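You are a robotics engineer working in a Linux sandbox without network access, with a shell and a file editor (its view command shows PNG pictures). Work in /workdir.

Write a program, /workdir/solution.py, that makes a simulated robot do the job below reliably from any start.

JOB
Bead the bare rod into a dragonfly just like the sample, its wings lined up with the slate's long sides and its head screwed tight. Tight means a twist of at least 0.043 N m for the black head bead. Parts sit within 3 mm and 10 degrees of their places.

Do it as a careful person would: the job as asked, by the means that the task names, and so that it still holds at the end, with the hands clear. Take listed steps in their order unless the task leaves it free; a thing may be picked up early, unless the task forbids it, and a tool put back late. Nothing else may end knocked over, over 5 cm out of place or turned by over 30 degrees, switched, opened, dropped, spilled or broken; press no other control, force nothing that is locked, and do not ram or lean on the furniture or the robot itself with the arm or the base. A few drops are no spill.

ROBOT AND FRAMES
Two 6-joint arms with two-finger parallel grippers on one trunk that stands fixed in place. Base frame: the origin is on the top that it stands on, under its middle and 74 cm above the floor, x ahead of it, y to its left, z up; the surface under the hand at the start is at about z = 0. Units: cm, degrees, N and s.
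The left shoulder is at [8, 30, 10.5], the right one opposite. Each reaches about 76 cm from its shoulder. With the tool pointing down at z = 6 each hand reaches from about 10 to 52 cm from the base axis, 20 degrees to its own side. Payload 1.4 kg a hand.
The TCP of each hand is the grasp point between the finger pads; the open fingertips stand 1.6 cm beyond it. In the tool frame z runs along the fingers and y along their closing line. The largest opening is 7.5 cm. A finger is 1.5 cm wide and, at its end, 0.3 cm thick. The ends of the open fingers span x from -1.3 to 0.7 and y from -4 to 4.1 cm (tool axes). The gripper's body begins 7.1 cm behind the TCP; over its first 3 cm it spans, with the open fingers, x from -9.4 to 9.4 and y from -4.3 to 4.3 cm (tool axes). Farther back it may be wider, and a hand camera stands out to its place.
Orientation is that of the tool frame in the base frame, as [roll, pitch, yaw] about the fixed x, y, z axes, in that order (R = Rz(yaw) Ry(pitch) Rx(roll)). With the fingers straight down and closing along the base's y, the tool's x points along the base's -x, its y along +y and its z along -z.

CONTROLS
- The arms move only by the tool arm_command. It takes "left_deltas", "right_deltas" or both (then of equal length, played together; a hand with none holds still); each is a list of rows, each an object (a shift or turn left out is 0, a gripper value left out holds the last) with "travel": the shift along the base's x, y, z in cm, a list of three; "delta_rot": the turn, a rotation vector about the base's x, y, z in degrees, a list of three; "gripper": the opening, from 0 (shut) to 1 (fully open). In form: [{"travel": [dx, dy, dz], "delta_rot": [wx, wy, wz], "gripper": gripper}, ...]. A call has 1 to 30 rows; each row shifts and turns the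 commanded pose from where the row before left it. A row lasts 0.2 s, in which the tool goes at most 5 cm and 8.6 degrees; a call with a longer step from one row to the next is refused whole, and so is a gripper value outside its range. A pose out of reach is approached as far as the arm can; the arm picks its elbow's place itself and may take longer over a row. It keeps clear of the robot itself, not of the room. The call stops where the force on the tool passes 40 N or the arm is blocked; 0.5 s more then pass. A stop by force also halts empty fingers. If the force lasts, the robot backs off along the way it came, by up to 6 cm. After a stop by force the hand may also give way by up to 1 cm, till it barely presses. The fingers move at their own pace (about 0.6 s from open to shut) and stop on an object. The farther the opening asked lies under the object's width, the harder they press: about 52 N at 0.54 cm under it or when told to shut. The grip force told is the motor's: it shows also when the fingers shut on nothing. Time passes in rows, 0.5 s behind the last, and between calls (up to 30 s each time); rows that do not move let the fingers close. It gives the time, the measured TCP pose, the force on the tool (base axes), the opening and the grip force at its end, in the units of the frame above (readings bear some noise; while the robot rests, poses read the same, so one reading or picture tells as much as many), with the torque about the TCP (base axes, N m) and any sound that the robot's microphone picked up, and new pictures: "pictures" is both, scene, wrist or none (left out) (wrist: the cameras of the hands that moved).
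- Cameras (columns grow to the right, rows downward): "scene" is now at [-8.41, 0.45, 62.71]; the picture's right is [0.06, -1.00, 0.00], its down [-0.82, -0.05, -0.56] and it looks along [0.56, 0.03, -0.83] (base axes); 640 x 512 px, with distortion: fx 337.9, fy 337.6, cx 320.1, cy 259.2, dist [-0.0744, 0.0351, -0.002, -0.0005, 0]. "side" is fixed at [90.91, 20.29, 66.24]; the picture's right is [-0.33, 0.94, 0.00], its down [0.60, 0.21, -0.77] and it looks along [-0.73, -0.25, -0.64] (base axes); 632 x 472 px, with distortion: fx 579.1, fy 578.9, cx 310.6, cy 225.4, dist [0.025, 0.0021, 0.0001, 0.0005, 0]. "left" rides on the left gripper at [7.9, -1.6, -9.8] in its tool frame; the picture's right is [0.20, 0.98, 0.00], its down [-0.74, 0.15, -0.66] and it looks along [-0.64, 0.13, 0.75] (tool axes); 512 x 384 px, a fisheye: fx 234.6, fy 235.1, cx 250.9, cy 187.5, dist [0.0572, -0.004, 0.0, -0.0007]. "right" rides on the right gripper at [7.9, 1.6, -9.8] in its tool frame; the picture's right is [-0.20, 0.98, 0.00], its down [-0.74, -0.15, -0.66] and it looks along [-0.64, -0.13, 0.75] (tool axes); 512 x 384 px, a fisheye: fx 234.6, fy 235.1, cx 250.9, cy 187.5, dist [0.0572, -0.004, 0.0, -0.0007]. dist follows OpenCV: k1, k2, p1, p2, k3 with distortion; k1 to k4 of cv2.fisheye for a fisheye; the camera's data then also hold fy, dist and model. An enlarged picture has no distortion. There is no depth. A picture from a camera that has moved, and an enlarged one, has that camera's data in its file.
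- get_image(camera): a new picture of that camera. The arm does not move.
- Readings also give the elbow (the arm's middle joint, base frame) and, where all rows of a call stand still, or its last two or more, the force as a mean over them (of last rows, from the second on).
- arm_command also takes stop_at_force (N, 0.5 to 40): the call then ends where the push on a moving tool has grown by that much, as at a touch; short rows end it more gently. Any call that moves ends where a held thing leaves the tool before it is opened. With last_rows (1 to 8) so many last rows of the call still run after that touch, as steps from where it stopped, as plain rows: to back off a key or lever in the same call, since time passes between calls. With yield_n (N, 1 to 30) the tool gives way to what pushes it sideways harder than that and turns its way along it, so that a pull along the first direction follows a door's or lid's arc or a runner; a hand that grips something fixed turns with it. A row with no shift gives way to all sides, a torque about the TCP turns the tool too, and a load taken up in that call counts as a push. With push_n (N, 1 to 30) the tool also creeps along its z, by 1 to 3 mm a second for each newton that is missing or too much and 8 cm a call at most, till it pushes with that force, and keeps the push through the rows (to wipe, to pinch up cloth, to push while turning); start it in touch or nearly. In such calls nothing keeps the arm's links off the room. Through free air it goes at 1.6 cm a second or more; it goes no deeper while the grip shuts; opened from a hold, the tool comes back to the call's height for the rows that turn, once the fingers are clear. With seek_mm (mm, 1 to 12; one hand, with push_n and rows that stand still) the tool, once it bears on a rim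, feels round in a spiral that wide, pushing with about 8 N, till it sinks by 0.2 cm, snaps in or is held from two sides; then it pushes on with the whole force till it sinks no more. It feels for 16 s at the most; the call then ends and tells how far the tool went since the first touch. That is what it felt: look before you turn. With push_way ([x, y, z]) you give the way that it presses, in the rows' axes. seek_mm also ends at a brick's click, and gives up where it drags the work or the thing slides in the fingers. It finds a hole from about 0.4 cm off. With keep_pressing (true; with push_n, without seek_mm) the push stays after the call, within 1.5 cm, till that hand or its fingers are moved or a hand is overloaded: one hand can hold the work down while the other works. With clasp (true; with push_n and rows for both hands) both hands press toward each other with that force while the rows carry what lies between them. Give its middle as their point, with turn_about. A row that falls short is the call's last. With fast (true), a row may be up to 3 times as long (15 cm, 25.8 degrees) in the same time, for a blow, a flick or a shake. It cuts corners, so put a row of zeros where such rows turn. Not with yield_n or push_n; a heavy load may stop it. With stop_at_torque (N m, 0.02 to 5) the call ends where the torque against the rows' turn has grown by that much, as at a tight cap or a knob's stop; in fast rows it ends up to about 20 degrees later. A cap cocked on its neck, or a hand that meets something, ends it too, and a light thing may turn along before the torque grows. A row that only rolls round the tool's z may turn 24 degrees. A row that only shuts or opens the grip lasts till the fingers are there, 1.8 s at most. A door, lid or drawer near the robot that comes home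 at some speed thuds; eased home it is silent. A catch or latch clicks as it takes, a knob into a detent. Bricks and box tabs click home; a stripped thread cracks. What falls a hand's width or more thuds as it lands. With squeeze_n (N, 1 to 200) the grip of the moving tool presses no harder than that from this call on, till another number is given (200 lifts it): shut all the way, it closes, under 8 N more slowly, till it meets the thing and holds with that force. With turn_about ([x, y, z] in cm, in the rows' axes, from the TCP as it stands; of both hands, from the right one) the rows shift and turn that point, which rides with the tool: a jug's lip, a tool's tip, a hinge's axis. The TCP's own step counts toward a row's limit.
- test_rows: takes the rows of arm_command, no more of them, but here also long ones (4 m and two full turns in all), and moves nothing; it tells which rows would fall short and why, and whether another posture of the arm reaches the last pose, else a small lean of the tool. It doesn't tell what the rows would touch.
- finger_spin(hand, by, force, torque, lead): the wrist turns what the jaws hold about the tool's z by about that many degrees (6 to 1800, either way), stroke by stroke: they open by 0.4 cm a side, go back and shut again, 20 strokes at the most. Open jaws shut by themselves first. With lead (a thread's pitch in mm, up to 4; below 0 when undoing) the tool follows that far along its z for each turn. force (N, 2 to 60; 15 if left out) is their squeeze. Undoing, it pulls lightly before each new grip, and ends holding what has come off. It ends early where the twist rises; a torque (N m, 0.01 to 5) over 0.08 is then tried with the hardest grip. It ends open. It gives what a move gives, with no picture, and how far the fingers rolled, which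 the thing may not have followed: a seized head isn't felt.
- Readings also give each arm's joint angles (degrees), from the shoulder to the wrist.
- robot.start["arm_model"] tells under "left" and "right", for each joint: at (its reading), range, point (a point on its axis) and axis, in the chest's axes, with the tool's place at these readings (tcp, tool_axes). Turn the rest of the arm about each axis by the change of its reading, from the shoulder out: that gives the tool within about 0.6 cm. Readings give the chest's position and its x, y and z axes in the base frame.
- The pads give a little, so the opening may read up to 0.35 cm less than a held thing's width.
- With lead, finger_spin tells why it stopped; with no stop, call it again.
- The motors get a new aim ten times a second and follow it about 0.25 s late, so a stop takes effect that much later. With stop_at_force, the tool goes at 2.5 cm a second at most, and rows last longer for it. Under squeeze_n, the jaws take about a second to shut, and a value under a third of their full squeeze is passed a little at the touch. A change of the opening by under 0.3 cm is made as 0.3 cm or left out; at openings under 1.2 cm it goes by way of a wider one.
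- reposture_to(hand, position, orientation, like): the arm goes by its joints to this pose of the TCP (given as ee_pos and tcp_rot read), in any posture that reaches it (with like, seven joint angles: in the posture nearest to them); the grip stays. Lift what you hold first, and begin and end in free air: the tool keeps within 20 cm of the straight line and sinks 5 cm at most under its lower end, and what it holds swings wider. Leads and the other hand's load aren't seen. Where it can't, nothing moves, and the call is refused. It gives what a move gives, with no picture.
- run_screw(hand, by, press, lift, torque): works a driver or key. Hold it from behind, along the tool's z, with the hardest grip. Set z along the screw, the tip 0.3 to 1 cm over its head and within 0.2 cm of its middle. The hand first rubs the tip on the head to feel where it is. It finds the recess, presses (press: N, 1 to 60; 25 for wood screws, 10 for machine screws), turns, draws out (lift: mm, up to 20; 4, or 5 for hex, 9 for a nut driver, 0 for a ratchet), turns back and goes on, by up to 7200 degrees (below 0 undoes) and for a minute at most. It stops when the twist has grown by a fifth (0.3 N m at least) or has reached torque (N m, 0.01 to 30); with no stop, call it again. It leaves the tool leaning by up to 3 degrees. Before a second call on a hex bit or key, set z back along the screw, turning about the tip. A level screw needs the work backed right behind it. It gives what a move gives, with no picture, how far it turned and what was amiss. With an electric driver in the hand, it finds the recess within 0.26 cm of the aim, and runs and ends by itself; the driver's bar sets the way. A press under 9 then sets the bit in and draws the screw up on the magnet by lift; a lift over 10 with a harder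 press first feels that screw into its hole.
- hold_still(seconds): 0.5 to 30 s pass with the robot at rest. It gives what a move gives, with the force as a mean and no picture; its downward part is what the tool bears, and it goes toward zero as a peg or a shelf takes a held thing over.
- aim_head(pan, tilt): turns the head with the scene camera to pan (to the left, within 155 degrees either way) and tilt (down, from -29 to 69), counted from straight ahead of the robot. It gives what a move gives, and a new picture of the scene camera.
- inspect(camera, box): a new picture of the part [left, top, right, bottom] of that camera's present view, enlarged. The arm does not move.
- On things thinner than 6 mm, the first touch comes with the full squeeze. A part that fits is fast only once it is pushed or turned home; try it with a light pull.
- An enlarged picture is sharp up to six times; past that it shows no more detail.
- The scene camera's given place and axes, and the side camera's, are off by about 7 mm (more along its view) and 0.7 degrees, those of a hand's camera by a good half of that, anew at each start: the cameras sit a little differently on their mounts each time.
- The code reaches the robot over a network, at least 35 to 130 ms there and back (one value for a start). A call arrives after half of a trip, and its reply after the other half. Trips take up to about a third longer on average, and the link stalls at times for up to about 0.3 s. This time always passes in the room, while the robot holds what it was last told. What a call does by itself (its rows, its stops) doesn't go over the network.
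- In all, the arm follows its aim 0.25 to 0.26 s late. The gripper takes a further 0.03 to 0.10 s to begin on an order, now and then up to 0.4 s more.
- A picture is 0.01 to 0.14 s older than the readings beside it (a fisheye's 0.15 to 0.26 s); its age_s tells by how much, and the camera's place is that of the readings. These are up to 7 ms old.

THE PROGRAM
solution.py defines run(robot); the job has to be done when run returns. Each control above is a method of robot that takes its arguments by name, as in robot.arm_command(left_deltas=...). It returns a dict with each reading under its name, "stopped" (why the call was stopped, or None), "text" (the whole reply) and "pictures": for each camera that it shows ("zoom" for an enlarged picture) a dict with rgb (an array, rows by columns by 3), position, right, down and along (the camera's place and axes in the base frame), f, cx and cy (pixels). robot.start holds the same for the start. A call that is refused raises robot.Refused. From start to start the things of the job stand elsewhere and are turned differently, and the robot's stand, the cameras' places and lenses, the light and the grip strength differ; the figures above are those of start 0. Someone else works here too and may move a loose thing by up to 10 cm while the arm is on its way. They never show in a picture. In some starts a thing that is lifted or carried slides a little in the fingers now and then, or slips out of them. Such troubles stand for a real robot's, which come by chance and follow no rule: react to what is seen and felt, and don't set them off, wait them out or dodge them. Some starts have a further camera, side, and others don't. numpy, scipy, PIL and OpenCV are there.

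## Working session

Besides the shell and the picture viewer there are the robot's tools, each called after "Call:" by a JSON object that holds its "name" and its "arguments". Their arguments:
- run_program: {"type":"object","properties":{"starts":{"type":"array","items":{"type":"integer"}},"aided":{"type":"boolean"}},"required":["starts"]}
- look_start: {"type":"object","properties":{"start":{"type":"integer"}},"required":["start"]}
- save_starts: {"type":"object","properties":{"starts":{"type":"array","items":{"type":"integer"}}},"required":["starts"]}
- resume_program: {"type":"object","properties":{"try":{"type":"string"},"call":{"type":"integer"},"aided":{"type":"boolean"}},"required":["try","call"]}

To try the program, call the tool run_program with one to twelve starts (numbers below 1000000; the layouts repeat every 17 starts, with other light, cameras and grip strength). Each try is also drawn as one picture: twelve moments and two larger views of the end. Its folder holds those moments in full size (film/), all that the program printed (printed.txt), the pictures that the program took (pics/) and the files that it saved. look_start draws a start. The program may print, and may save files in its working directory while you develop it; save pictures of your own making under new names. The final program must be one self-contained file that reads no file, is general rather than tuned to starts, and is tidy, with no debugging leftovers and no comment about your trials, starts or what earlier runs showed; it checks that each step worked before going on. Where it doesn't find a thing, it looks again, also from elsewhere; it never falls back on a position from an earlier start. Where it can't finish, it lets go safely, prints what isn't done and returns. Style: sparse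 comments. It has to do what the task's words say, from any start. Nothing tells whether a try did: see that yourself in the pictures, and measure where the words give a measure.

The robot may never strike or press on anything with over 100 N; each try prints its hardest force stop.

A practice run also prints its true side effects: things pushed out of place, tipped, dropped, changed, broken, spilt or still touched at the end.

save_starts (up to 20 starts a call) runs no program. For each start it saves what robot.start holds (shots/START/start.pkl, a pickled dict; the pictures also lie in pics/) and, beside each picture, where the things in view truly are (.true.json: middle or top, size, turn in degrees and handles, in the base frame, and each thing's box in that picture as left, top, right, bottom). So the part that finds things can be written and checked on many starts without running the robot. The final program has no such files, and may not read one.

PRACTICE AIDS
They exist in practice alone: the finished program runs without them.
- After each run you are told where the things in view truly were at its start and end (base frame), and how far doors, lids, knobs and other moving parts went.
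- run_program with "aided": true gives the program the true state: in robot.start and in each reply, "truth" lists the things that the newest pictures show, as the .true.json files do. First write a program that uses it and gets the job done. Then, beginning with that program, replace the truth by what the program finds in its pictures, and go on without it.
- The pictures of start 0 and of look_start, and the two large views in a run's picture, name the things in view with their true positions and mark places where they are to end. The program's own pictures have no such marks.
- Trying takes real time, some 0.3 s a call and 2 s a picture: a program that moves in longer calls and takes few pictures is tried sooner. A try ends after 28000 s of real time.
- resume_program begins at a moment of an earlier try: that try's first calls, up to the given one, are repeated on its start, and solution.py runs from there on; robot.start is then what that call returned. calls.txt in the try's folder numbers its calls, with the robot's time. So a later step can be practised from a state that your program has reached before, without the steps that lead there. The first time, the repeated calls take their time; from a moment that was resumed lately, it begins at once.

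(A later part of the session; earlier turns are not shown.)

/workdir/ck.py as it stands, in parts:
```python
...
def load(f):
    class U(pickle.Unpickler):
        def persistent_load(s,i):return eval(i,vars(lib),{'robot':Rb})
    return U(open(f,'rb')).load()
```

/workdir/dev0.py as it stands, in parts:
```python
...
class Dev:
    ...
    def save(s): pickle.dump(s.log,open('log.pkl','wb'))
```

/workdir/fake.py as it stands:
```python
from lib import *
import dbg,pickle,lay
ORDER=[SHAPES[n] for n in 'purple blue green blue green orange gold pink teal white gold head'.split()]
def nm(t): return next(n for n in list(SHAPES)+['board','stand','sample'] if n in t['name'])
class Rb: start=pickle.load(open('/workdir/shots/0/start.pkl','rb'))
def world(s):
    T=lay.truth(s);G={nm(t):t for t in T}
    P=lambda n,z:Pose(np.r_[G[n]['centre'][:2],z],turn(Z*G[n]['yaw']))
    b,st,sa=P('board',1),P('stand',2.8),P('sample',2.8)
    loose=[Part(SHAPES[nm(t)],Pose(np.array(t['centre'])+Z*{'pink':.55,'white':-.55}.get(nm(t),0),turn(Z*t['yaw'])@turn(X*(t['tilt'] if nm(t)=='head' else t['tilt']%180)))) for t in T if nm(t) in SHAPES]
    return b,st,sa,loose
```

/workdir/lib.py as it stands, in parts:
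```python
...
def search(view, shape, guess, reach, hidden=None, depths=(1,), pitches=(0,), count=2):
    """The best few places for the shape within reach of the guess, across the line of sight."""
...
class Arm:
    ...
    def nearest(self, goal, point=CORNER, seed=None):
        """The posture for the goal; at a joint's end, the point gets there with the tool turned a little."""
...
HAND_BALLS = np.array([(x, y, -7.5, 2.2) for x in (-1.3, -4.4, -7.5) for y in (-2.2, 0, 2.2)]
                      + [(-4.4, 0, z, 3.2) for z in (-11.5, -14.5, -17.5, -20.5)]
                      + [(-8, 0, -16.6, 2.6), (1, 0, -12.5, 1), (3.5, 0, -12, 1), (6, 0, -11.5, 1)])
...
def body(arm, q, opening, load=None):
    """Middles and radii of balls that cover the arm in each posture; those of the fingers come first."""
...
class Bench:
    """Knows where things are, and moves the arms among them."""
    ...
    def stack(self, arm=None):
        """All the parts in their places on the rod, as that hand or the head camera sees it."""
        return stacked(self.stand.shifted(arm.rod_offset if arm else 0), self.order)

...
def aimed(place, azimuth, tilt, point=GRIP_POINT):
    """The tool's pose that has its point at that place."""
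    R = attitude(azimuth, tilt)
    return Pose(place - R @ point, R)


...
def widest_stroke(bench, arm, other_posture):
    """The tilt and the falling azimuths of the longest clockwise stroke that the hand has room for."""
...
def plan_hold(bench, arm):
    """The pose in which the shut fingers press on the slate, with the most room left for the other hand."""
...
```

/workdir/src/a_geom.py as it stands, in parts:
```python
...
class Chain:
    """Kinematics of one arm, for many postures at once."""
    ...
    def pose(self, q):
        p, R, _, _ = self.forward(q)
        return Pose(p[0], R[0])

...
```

View /workdir/runs/034_start114/film.png

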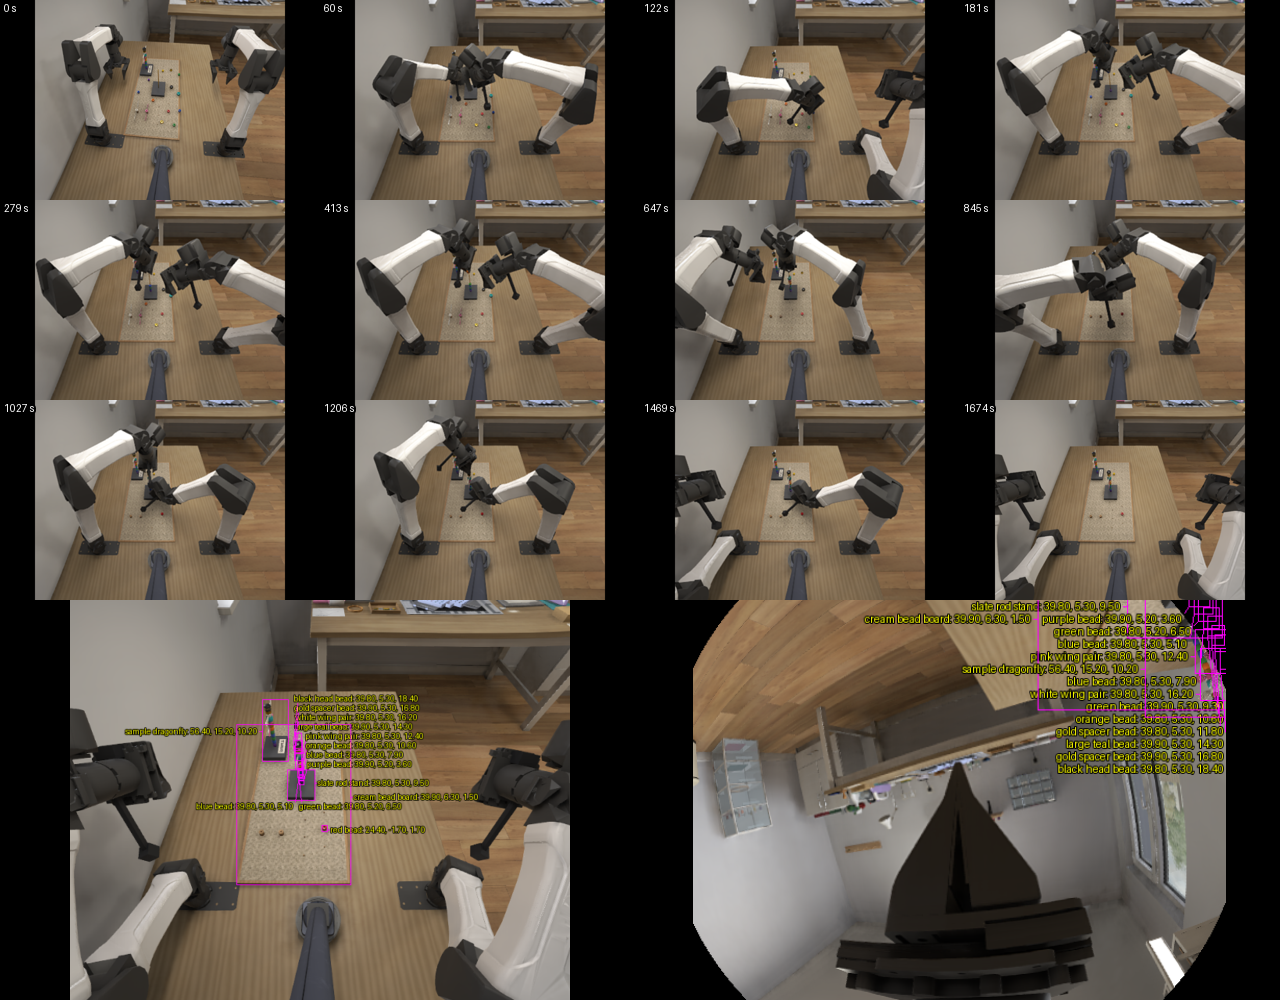

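```bash
cd /workdir; ls runs/034_start114; ls runs/034_start114/pics | wc -l; head -5 runs/034_start114/calls.txt | cut -c1-250; grep -n "aim_head" -B4 runs/034_start114/calls.txt | cut -c1-250; uptime; ls -la --time-style=full-iso runs/034_start114 runs/034_start114/pics | sed -n '1,14p;$p'
```

```text
calls.txt
film
film.png
pics
printed.txt
solution.py
784
1 0.2 s inspect
2 0.4 s inspect
3 0.6 s inspect
4 0.8 s inspect
5 4.9 s arm_command
3-3 0.6 s inspect
4-4 0.8 s inspect
5-5 4.9 s arm_command
6-6 8.9 s arm_command
7:7 10.0 s aim_head
--
69-69 95.1 s arm_command
70-70 97.3 s arm_command
71-71 101.1 s arm_command
72-72 105.4 s arm_command
73:73 106.5 s aim_head
--
222-222 339.8 s inspect
223-223 341.1 s arm_command
224-224 345.7 s arm_command
225-225 349.9 s arm_command
226:226 350.9 s aim_head
--
545-545 909.5 s arm_command
546-546 911.7 s arm_command
547-547 915.6 s arm_command
548-548 920.5 s arm_command
549:549 921.5 s aim_head
--
724-724 1382.3 s arm_command
725-725 1384.5 s arm_command
726-726 1388.4 s arm_command
727-727 1393.2 s arm_command
728:728 1394.3 s aim_head
--
766-766 1462.9 s arm_command
767-767 1465.1 s arm_command
768-768 1468.9 s arm_command
769-769 1473.8 s arm_command
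770:770 1474.8 s aim_head
--
805-805 1536.0 s arm_command
806-806 1538.2 s arm_command
807-807 1542.1 s arm_command
808-808 1546.9 s arm_command
809:809 1548.0 s aim_head
 16:21:08 up 16:33,  0 users,  load average: 0.12, 0.04, 0.01
runs/034_start114:
total 1488
drwxr-xr-x   4 agent agent    4096 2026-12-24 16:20:36.837669997 +0000 .
drwxr-xr-x 106 agent agent    4096 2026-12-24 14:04:59.138035452 +0000 ..
-rw-r--r--   1 agent agent   19406 1970-01-01 00:00:00.000000000 +0000 calls.txt
drwxr-xr-x   2 agent agent    4096 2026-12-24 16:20:36.501670012 +0000 film
-rw-r--r--   1 agent agent 1339547 1970-01-01 00:00:00.000000000 +0000 film.png
drwxr-xr-x   2 agent agent   32768 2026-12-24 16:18:52.233318011 +0000 pics
-rw-r--r--   1 agent agent     470 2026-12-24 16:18:52.765674670 +0000 printed.txt
-rw-r--r--   1 agent agent  105631 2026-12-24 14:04:59.141372993 +0000 solution.py

runs/034_start114/pics:
total 154100
drwxr-xr-x 2 agent agent  32768 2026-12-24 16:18:52.233318011 +0000 .
-rw-r--r-- 1 agent agent 527521 1970-01-01 00:00:00.000000000 +0000 927_zoom.png
```

```bash
cd /workdir && python - <<'E'
import glob,os,collections,time
R=collections.defaultdict(list)
for d in sorted(glob.glob('runs/0*')):
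    try:
        L=[l.split() for l in open(d+'/calls.txt') if l[0].isdigit()]
        R[d[5:8]].append((d[14:],os.stat(d+'/solution.py').st_mtime,os.stat(d+'/printed.txt').st_mtime,os.stat(d+'/film').st_mtime,float(L[-1][1]),len(L),sum(l[3]!='arm_command' for l in L)))
    except Exception as e:pass
for k in sorted(R)[-15:]:
    t0=min(r[1] for r in R[k]);print(k,time.strftime('%H:%M',time.gmtime(t0)),'total %.0f min'%((max(r[3] for r in R[k])-t0)/60))
    print('    ',' '.join(f'[{r[0]} {(r[1]-t0)/60:.0f}-{(r[2]-t0)/60:.0f}m {r[4]:.0f}s {r[5]}c {r[6]}p]' for r in R[k]))
E
sed -n '205,226p;505,549p;690,728p;745,770p;785,809p;825,869p' runs/034_start114/calls.txt | awk '{printf "%s:%s%s ",$1,$2,substr($4,1,2)} END{print ""}'
```

```text
020 05:03 total 3 min
     [0 0-3m 154s 62c 0p] [12 0-3m 163s 64c 0p]
021 05:31 total 15 min
     [10 1-12m 350s 192c 87p] [11 0-9m 231s 144c 75p] [13 2-5m 94s 63c 39p] [14 0-4m 86s 65c 51p] [15 2-15m 441s 248c 134p] [16 0-5m 109s 61c 37p] [2 1-5m 106s 66c 39p] [5 1-14m 375s 237c 139p] [7 0-6m 152s 77c 41p] [9 1-8m 211s 129c 69p]
022 05:48 total 1 min
     [14 0-1m 72s 50c 40p]
023 05:52 total 5 min
     [15 0-5m 217s 125c 68p]
024 05:59 total 2 min
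     [15 0-2m 86s 42c 0p]
025 06:02 total 1 min
     [15 0-1m 35s 26c 9p]
026 06:13 total 1 min
     [12 0-1m 68s 33c 0p] [14 0-1m 52s 24c 0p] [3 0-1m 56s 27c 0p]
027 06:17 total 0 min
     [15 0-0m 3s 26c 26p]
028 06:25 total 202 min
     [35 1-163m 2251s 1144c 453p] [36 1-28m 840s 502c 256p] [37 1-29m 923s 538c 264p] [39 1-167m 2207s 1021c 362p] [41 0-195m 2286s 1082c 396p] [43 0-200m 2427s 1167c 434p] [44 0-124m 1817s 963c 413p] [45 1-135m 2056s 1055c 446p] [47 1-23m 719s 437c 217p] [48 1-177m 2219s 1083c 410p] [49 0-14m 355s 299c 197p] [50 1-22m 676s 389c 190p]
029 10:08 total 5 min
     [16 0-2m 27s 27c 23p] [19 1-4m 62s 40c 28p] [2 0-3m 63s 43c 28p] [33 1-3m 34s 28c 23p] [36 0-3m 55s 38c 28p] [50 0-2m 28s 27c 23p]
030 10:16 total 16 min
     [16 0-9m 130s 77c 57p] [19 1-15m 258s 134c 91p] [2 0-13m 234s 131c 91p] [33 0-6m 113s 67c 45p] [36 0-11m 207s 107c 74p]
031 10:36 total 22 min
     [16 0-7m 121s 76c 47p] [19 1-21m 351s 215c 125p] [2 0-15m 249s 141c 93p] [33 0-5m 94s 60c 43p] [36 0-15m 286s 161c 98p]
032 11:11 total 9 min
     [19 0-8m 183s 88c 59p] [2 0-8m 194s 105c 62p] [36 0-7m 148s 70c 44p]
033 11:26 total 135 min
     [51 1-109m 1213s 609c 255p] [53 1-132m 1926s 902c 420p] [54 1-128m 1606s 810c 336p] [55 0-129m 1498s 748c 306p] [59 0-126m 1532s 719c 284p] [63 0-28m 533s 352c 205p] [64 1-133m 1526s 737c 296p] [66 0-33m 644s 393c 219p] [67 2-118m 1481s 736c 312p]
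034 14:04 total 136 min
     [114 0-134m 1674s 869c 388p]
205:316.5in 206:316.7in 207:316.9in 208:319.1ar 209:319.1in 210:319.3in 211:323.9ar 212:328.3ar 213:328.3in 214:328.5in 215:330.0ar 216:330.1in 217:331.3ar 218:333.5ar 219:333.6in 220:339.5ar 221:339.5in 222:339.8in 223:341.1ar 224:345.7ar 225:349.9ar 226:350.9ai 505:824.7in 506:824.9in 507:825.1in 508:827.2ar 509:827.3in 510:827.5in 511:832.1ar 512:836.5ar 513:840.9ar 514:845.3ar 515:845.3in 516:845.6in 517:847.2ar 518:847.2in 519:848.8ar 520:848.8in 521:851.4ar 522:852.5ar 523:854.7ar 524:854.8in 525:859.6ar 526:865.6ar 527:865.6in 528:879.2ar 529:879.3in 530:880.7ar 531:882.7ar 532:884.9ar 533:887.9ar 534:893.5ar 535:893.6in 536:895.8ar 537:895.9in 538:899.0ar 539:899.0in 540:902.2ar 541:902.2in 542:905.2ar 543:905.2in 544:907.4ar 545:909.5ar 546:911.7ar 547:915.6ar 548:920.5ar 549:921.5ai 690:1281.6in 691:1286.1ar 692:1288.5ar 693:1293.5ar 694:1294.7ar 695:1299.9ar 696:1299.9in 697:1304.5ar 698:1308.8ar 699:1310.8ar 700:1316.0ar 701:1317.2ar 702:1322.2ar 703:1322.2in 704:1324.4ar 705:1329.3ar 706:1330.5ar 707:1335.7ar 708:1335.8in 709:1340.3ar 710:1342.8ar 711:1347.8ar 712:1349.0ar 713:1354.0ar 714:1354.0in 715:1356.2ar 716:1361.2ar 717:1362.3ar 718:1367.5ar 719:1367.6in 720:1369.5ar 721:1374.5ar 722:1375.7ar 723:1380.1ar 724:1382.3ar 725:1384.5ar 726:1388.4ar 727:1393.2ar 728:1394.3ai 745:1416.7ar 746:1418.7ar 747:1420.7ar 748:1423.6ar 749:1429.4ar 750:1429.5in 751:1431.8ar 752:1431.9in 753:1434.8ar 754:1434.9in 755:1437.8ar 756:1437.9in 757:1440.8ar 758:1440.9in 759:1443.2ar 760:1448.7ar 761:1449.7ar 762:1454.9ar 763:1455.0in 764:1459.5ar 765:1460.7ar 766:1462.9ar 767:1465.1ar 768:1468.9ar 769:1473.8ar 770:1474.8ai 785:1494.9ar 786:1494.9in 787:1496.6ar 788:1498.6ar 789:1500.5ar 790:1503.5ar 791:1509.2ar 792:1509.3in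 793:1511.9ar 794:1511.9in 795:1514.9ar 796:1514.9in 797:1517.9ar 798:1517.9in 799:1520.9ar 800:1521.0in 801:1523.3ar 802:1528.3ar 803:1529.5ar 804:1533.8ar 805:1536.0ar 806:1538.2ar 807:1542.1ar 808:1546.9ar 809:1548.0ai 825:1568.5in 826:1569.9ar 827:1571.9ar 828:1573.9ar 829:1576.8ar 830:1582.6ar 831:1582.6in 832:1585.0ar 833:1585.0in 834:1588.0ar 835:1588.0in 836:1591.0ar 837:1591.0in 838:1594.2ar 839:1594.3in 840:1598.8ar 841:1603.2ar 842:1605.4ar 843:1610.5ar 844:1611.7ar 845:1616.9ar 846:1617.0in 847:1621.5ar 848:1624.0ar 849:1629.0ar 850:1630.2ar 851:1635.3ar 852:1635.4in 853:1639.9ar 854:1642.1ar 855:1644.5ar 856:1645.7ar 857:1648.0ar 858:1648.1in 859:1652.6ar 860:1654.6ar 861:1656.8ar 862:1657.9ar 863:1660.3ar 864:1660.4in 865:1662.9ar 866:1665.1ar 867:1668.8ar 868:1673.6ar 869:1673.7in 
```

```bash
cd /workdir && cat > raw.py <<'E'
import sys,glob,json,numpy as np,os
from PIL import Image,ImageDraw
ims=[]
for a in sys.argv[1:]:
    run,spec=a.split(':');n,s=run.split('_');d=f'runs/{int(n):03d}_start{s}'
    P=sorted(glob.glob(d+'/pics/*.png'),key=lambda f:int(os.path.basename(f).split('_')[0]))
    P=[p for p in P if int(os.path.basename(p).split('_')[0])>0]
    C=[l.split() for l in open(d+'/calls.txt') if l[0].isdigit() and l.split()[3]!='arm_command']
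    want=set()
    for r in spec.split(','):
        x=list(map(int,r.split('-')));want|=set(range(x[0],x[-1]+1))
    for p,c in zip(P[-len(C):],C):
        if int(c[0]) in want:
            j=json.load(open(p[:-4]+'.json'));im=Image.open(p).convert('RGB')
            if j['down'][2]>0:im=im.rotate(180)
            im.thumbnail((260,260));ImageDraw.Draw(im).text((2,2),f"#{c[0]} {c[1]}s {np.round(j['position']).astype(int)}",fill='yellow',stroke_width=1,stroke_fill='black');ims.append(im)
k=min(len(ims),7);h=max(i.size[1] for i in ims);M=Image.new('RGB',(260*k,h*((len(ims)+k-1)//k)))
for i,im in enumerate(ims):M.paste(im,(260*(i%k),h*(i//k)))
M.save('v/m.png');print(len(ims))
E
rm -f v/m.png; python raw.py 34_114:58-70,172-224; sed -n '56,72p;150,300p' runs/034_start114/calls.txt | awk '{printf "%s:%s%s ",$1,$2,substr($4,1,1)} END{print ""}'
```

```text
32
56:81.5a 57:81.6i 58:81.8i 59:83.3a 60:83.4i 61:84.7a 62:86.9a 63:86.9i 64:91.0a 65:91.1i 66:91.4i 67:93.8a 68:93.9i 69:95.1a 70:97.3a 71:101.1a 72:105.4a 150:237.9a 151:237.9i 152:238.1i 153:239.7a 154:239.7i 155:241.0a 156:243.1a 157:243.2i 158:247.1a 159:247.2i 160:247.4i 161:249.7a 162:249.7i 163:251.2a 164:251.2i 165:253.5a 166:255.7a 167:257.6a 168:257.7i 169:260.5a 170:264.3a 171:264.4i 172:264.5i 173:264.7i 174:266.9a 175:266.9i 176:267.1i 177:271.7a 178:276.1a 179:276.1i 180:276.3i 181:277.9a 182:277.9i 183:279.2a 184:281.4a 185:281.4i 186:285.8a 187:285.9i 188:286.1i 189:288.4a 190:292.8a 191:292.8i 192:294.3a 193:294.3i 194:295.8a 195:300.3a 196:300.4i 197:301.8a 198:301.9i 199:304.3a 200:306.5a 201:308.5a 202:308.6i 203:311.8a 204:316.4a 205:316.5i 206:316.7i 207:316.9i 208:319.1a 209:319.1i 210:319.3i 211:323.9a 212:328.3a 213:328.3i 214:328.5i 215:330.0a 216:330.1i 217:331.3a 218:333.5a 219:333.6i 220:339.5a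 221:339.5i 222:339.8i 223:341.1a 224:345.7a 225:349.9a 226:350.9a 227:351.0i 228:351.1i 229:351.2i 230:351.3i 231:351.4i 232:351.5i 233:351.6i 234:351.7i 235:351.8i 236:351.9i 237:352.0i 238:352.1i 239:364.5a 240:364.5i 241:364.8i 242:367.1a 243:367.1i 244:368.6a 245:368.6i 246:371.1a 247:373.3a 248:375.2a 249:375.3i 250:379.3a 251:383.6a 252:383.6i 253:383.7i 254:384.0i 255:386.1a 256:386.2i 257:386.4i 258:391.1a 259:395.4a 260:399.8a 261:404.2a 262:404.3i 263:404.4i 264:409.0a 265:413.4a 266:417.7a 267:422.1a 268:422.2i 269:422.4i 270:426.9a 271:426.9i 272:427.1i 273:428.7a 274:428.8i 275:430.0a 276:432.2a 277:432.2i 278:440.0a 279:440.1i 280:440.3i 281:442.9a 282:442.9i 283:444.4a 284:445.8a 285:445.8i 286:448.1a 287:450.2a 288:452.2a 289:452.3i 290:460.2a 291:461.0a 292:463.1a 293:463.1i 294:463.2i 295:463.5i 296:465.5a 297:465.5i 298:465.7i 299:470.3a 300:474.7a 
```

View /workdir/v/m.png

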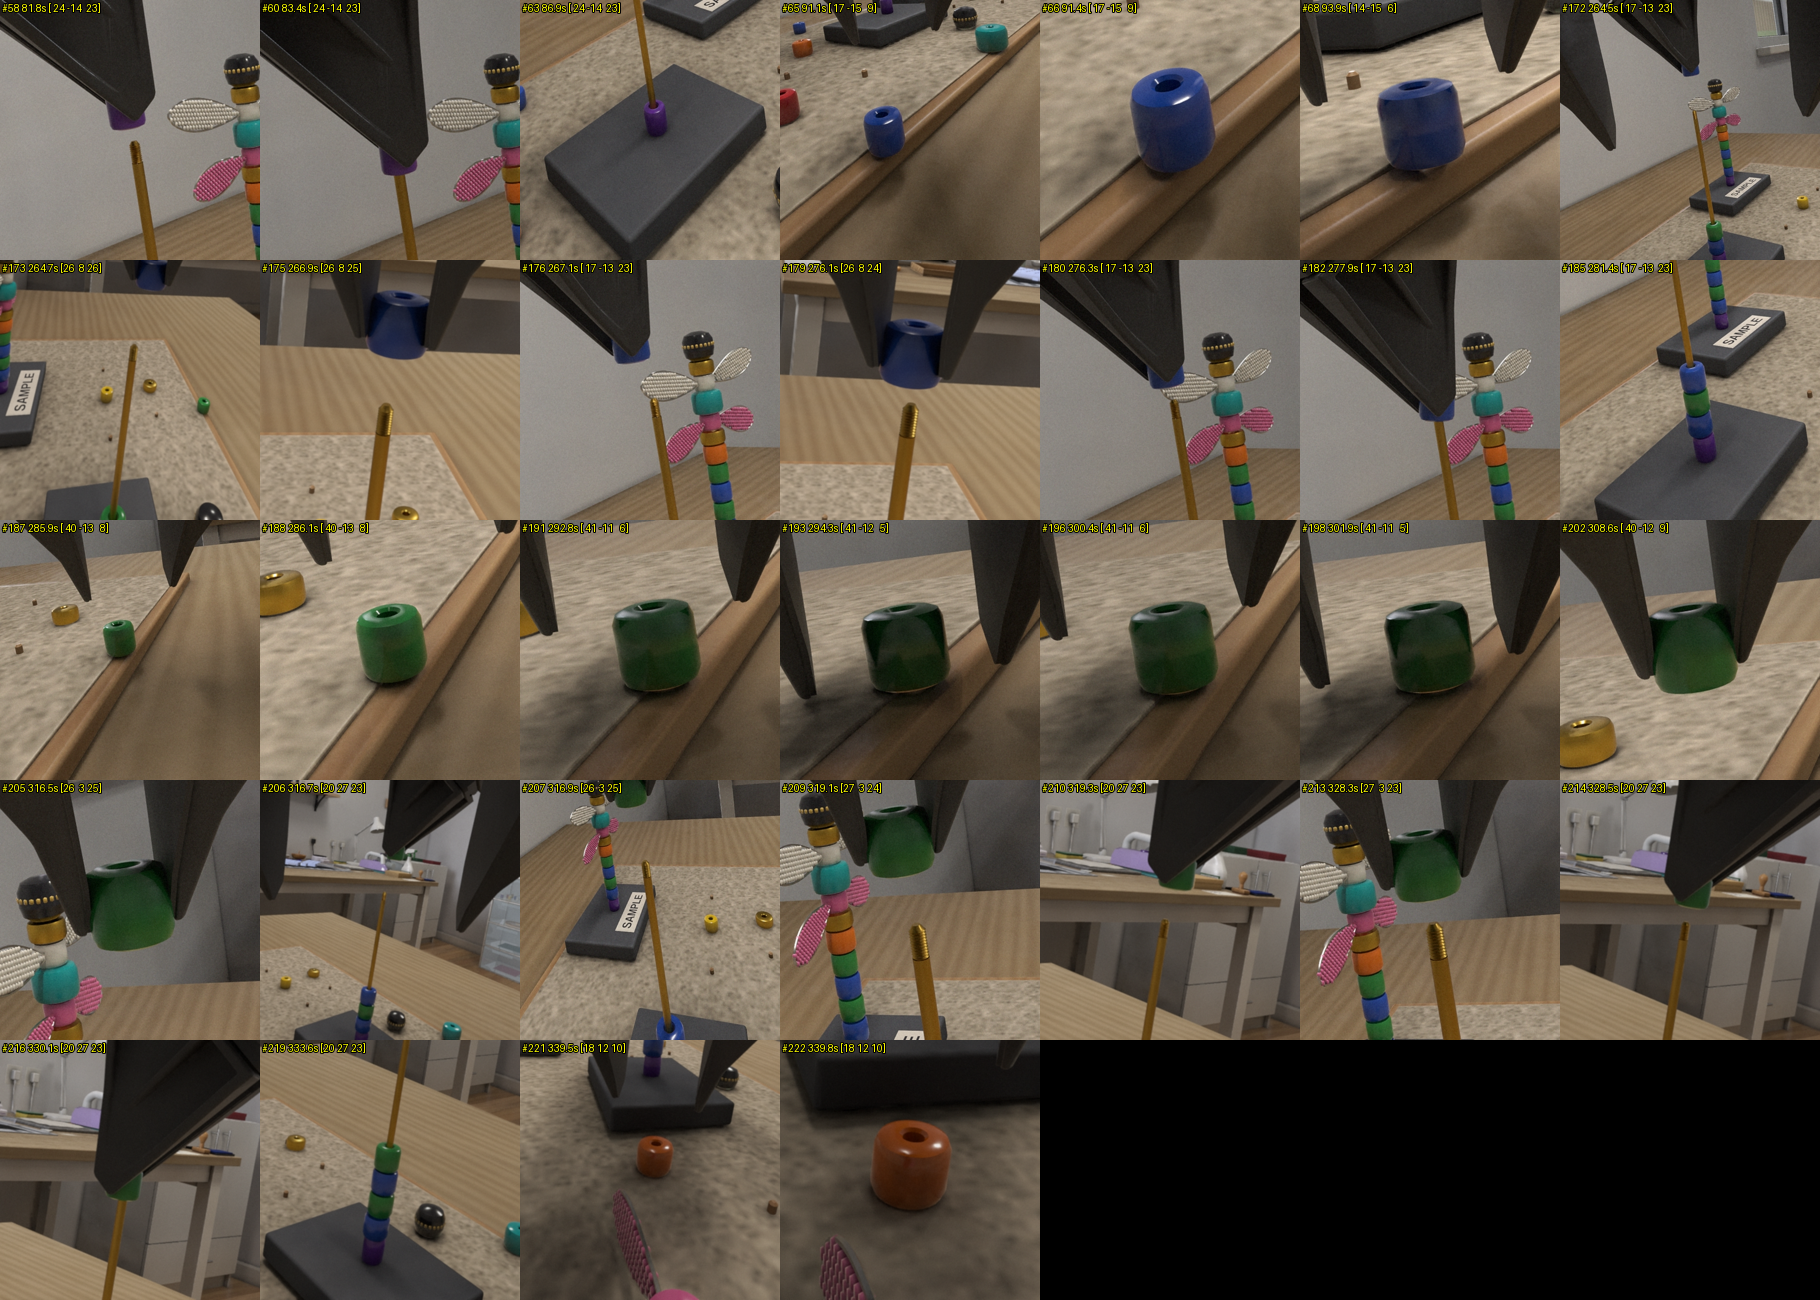

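```bash
cd /workdir && cat > t61.py <<'E'
from fake import *
import glob,re,ast
np.set_printoptions(linewidth=250,suppress=True,precision=1)
B=Bench(Rb);L,R=B.arms
def name(i):return 'finger' if i<36 else f'hand{HAND_BALLS[i-36][:3]}' if i<36+len(HAND_BALLS) else 'cam' if i==36+len(HAND_BALLS) else f'link{i-37-len(HAND_BALLS)}'
def pair(ql,qr,wl=4,wr=4):
    a,ra=body(L,ql,wl);b,rb=body(R,qr,wr);d=cdist(a[0],b[0])-ra[:,None]-rb
    o=np.dstack(np.unravel_index(np.argsort(d.ravel())[:3],d.shape))[0]
    return ' | '.join(f'{d[i,j]:.1f} L {name(i)} R {name(j)}' for i,j in o)
if __name__=='__main__':
  for f in sorted(glob.glob('runs/*/log.txt')):
    for l in open(f):
        if ' REACH ' in l:
            m=re.search(r"\] (\[\[.*?\]\])",l);why=re.search(r'\((.*?)\)',l)
            if not m:continue
            q=np.array(ast.literal_eval(m[1]))
            if q.shape!=(2,7):continue
            print(f[5:16],l.split()[0],l.split()[2],why[1][:90] if why else '',pair(*q[:,Chain.USED]) if 'other arm' in l else '')
  B.board,B.stand,B.sample,B.parts=world(12);B.order=ORDER;B.done=12;B.parts=[p for p in B.parts if p.shape not in ORDER];R.width=0
  m,p=plan_hold(B,R);qr=R.nearest(p);t,az=widest_stroke(B,L,qr);mid=B.stack()[-1].pose.p
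  print(qr,t,az)
  for a in az[::2]:print(round(a),pair(L.nearest(aimed(mid,a,t)),qr,4,0));print('   ',pair(L.nearest(aimed(mid,a,t)),qr+[0,4,-3,-9,0,0],4,0))
E
python t61.py; grep -h press_down runs/033*/moves.txt | cut -c1-150;  grep -h -B1 press_down runs/033*/moves.txt | grep glide | cut -c1-150
```

```text
017_start12 831#699 ['left row 21: the arm would meet the other arm; short by 0.6 cm and 0.0 degrees 4.5 L hand[-7.5  2.2 -7.5] R finger | 4.6 L hand[-7.5  2.2 -7.5] R finger | 4.8 L hand[-7.5  2.2 -7.5] R finger
028_start44 705#418 ['left row 1: the arm would meet the other arm; short by 0.4 cm and 1.0 degrees 5.6 L hand[-4.4 -2.2 -7.5] R finger | 5.6 L hand[-1.3 -2.2 -7.5] R finger | 5.9 L hand[-1.3 -2.2 -7.5] R finger
028_start45 808#486 ["left row 8: the arm would meet the robot's body; short by 0.6 cm and 1.0 degrees 
028_start45 822#502 ["left row 8: the arm would meet the robot's body; short by 2.0 cm and 5.0 degrees 
028_start45 834#518 ["left row 9: the arm would meet the robot's body; short by 1.8 cm and 5.0 degrees 
028_start45 1992#1020 ["right row 2: the arm would meet the robot's body; short by 2.3 cm and 3.0 degrees 
030_start16 130#77 ["right row 2: the arm would meet the robot's body; short by 0.8 cm and 2.0 degrees 
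030_start36 207#107 ['left row 21: the arm is stretched; short by 1.0 cm and 2.0 degrees 
033_start55 485#310 ['right row 11: the arm would meet the other arm; short by 0.6 cm and 0.0 degrees 5.4 L cam R hand[ -8.    0.  -16.6] | 6.5 L cam R hand[ -4.4   0.  -14.5] | 6.8 L cam R hand[-7.5  2.2 -7.5]
[ 52.   10.4 125.1   2.5 115.8  70.8] 35 [ -1.1  -6.1 -11.1 -16.1 -21.1 -26.1 -31.1 -36.1 -41.1 -46.1 -51.1 -56.1 -61.1 -66.1 -71.1 -76.1 -81.1 -86.1]
-1 4.4 L cam R hand[ -4.4   0.  -20.5] | 4.5 L cam R hand[ -4.4   0.  -17.5] | 5.2 L finger R hand[-7.5  2.2 -7.5]
    2.4 L finger R hand[-7.5  2.2 -7.5] | 2.4 L finger R hand[-7.5  2.2 -7.5] | 2.6 L finger R hand[-7.5  2.2 -7.5]
-11 5.0 L finger R hand[-7.5  2.2 -7.5] | 5.1 L finger R hand[-7.5  2.2 -7.5] | 5.1 L finger R hand[-7.5  2.2 -7.5]
    2.3 L finger R hand[-7.5  2.2 -7.5] | 2.3 L finger R hand[-7.5  2.2 -7.5] | 2.5 L finger R hand[-7.5  2.2 -7.5]
-21 5.0 L finger R hand[-7.5  2.2 -7.5] | 5.0 L finger R hand[-7.5  2.2 -7.5] | 5.1 L finger R hand[-7.5  2.2 -7.5]
    2.2 L finger R hand[-7.5  2.2 -7.5] | 2.3 L finger R hand[-7.5  2.2 -7.5] | 2.4 L finger R hand[-7.5  2.2 -7.5]
-31 4.9 L finger R hand[-7.5  2.2 -7.5] | 5.0 L finger R hand[-7.5  2.2 -7.5] | 5.1 L finger R hand[-7.5  2.2 -7.5]
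    2.2 L finger R hand[-7.5  2.2 -7.5] | 2.4 L finger R hand[-7.5  2.2 -7.5] | 2.4 L finger R hand[-7.5  2.2 -7.5]
-41 5.0 L finger R hand[-7.5  2.2 -7.5] | 5.1 L finger R hand[-7.5  2.2 -7.5] | 5.1 L finger R hand[-7.5  2.2 -7.5]
    2.3 L finger R hand[-7.5  2.2 -7.5] | 2.4 L finger R hand[-7.5  2.2 -7.5] | 2.5 L finger R hand[-7.5  2.2 -7.5]
-51 5.1 L finger R hand[-7.5  2.2 -7.5] | 5.1 L finger R hand[-7.5  2.2 -7.5] | 5.2 L finger R hand[-7.5  2.2 -7.5]
    2.4 L finger R hand[-7.5  2.2 -7.5] | 2.5 L finger R hand[-7.5  2.2 -7.5] | 2.5 L finger R hand[-7.5  2.2 -7.5]
-61 5.2 L finger R hand[-7.5  2.2 -7.5] | 5.3 L finger R hand[-7.5  2.2 -7.5] | 5.3 L finger R hand[-7.5  2.2 -7.5]
    2.6 L finger R hand[-7.5  2.2 -7.5] | 2.6 L finger R hand[-7.5  2.2 -7.5] | 2.7 L finger R hand[-7.5  2.2 -7.5]
-71 5.4 L finger R hand[-7.5  2.2 -7.5] | 5.5 L finger R hand[-7.5  2.2 -7.5] | 5.6 L finger R hand[-7.5  2.2 -7.5]
    2.7 L finger R hand[-7.5  2.2 -7.5] | 2.8 L finger R hand[-7.5  2.2 -7.5] | 3.0 L finger R hand[-7.5  2.2 -7.5]
-81 5.5 L finger R hand[-7.5  2.2 -7.5] | 5.7 L finger R hand[-7.5  2.2 -7.5] | 5.8 L finger R hand[-7.5  2.2 -7.5]
    2.9 L finger R hand[-7.5  2.2 -7.5] | 3.1 L finger R hand[-7.5  2.2 -7.5] | 3.2 L finger R hand[-7.5  2.2 -7.5]
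765#449 r hold_slate/press_down/_play q [ 34.6  19.2 125.  -21.2  66.8  27.6] q-aim [-0.   3.1  1.  -9.8 -0.2 -0.1] c [38.74  4.68  2.71] w 0.0 f [ 0.
1461#735 r hold_slate/press_down/_play q [ 34.5  20.5 123.4 -20.   66.1  25. ] q-aim [  0.    2.8   1.4 -10.4  -0.3  -0.1] c [39.48  6.07  2.84] w 0.0
1097#628 r hold_slate/press_down/_play q [ 42.9  16.6 123.6  -9.4  96.2  50.3] q-aim [ 0.   2.4  1.9 -9.9 -0.2  0. ] c [39.09  5.26  2.78] w 0.0 f [0.
957#562 r hold_slate/press_down/_play q [ 40.8  18.7 127.3 -27.1  99.7  55. ] q-aim [  0.1   3.6   1.1 -10.3   0.    0.2] c [44.01  3.64  2.65] w 0.0 
1059#552 r hold_slate/press_down/_play q [ 36.2  17.5 127.1 -25.5  68.7  29.7] q-aim [ -0.2   3.2   1.3 -10.4  -0.5   0.2] c [37.95  4.2   2.72] w 0.0
980#536 r hold_slate/press_down/_play q [ 43.8  13.5 134.6 -29.   99.5  53.3] q-aim [  0.2   3.9   2.1 -11.9   0.2   0.2] c [39.8   3.02  2.77] w 0.0 
1009#567 r hold_slate/press_down/_play q [ 33.9  23.4 119.  -18.   68.9  30.9] q-aim [-0.   2.8  1.1 -9.5 -0.   0.1] c [41.91  5.1   2.74] w 0.0 f [ 2
762#448 r glide/follow/_play q [ 34.6  16.1 124.  -11.4  67.   27.6] q-aim [-0.   0.  -0.  -0.1 -0.  -0.1] c [37.2   3.57  2.91] w 0.0 f [-2. -2. -1.]
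1458#734 r glide/follow/_play q [ 34.4  17.8 121.7  -9.6  66.3  25. ] q-aim [-0.1  0.1 -0.4  0.1 -0.1 -0.1] c [38.1   4.97  3.02] w 0.0 f [ 3.  2. -1.
1094#627 r glide/follow/_play q [ 43.   14.1 121.7   0.5  96.3  50.2] q-aim [ 0.1 -0.2  0.   0.  -0.1 -0.1] c [37.7   3.93  2.86] w 0.0 f [-1. -1. -1.
954#561 r glide/follow/_play q [ 40.7  15.2 126.  -16.8  99.7  54.7] q-aim [ 0.   0.2 -0.2  0.   0.  -0.1] c [42.71  2.5   2.8 ] w 0.0 f [-0.  1. -1.]
1056#551 r glide/follow/_play q [ 36.2  14.4 125.3 -14.9  69.   29.6] q-aim [-0.2  0.2 -0.7  0.2 -0.2  0.1] c [36.68  3.16  3.11] w 0.0 f [ 0. -0. -0.
977#535 r glide/follow/_play q [ 43.8   9.4 132.5 -17.   99.5  53.2] q-aim [ 0.2 -0.3 -0.1  0.2  0.2  0.1] c [38.61  1.89  3.17] w 0.0 f [1. 1. 0.] dm
1006#566 r glide/follow/_play q [ 33.8  20.6 117.8  -8.5  68.9  30.8] q-aim [-0.1  0.  -0.2 -0.  -0.   0. ] c [40.44  4.09  3.05] w 0.0 f [ 1.  0. -1.
```

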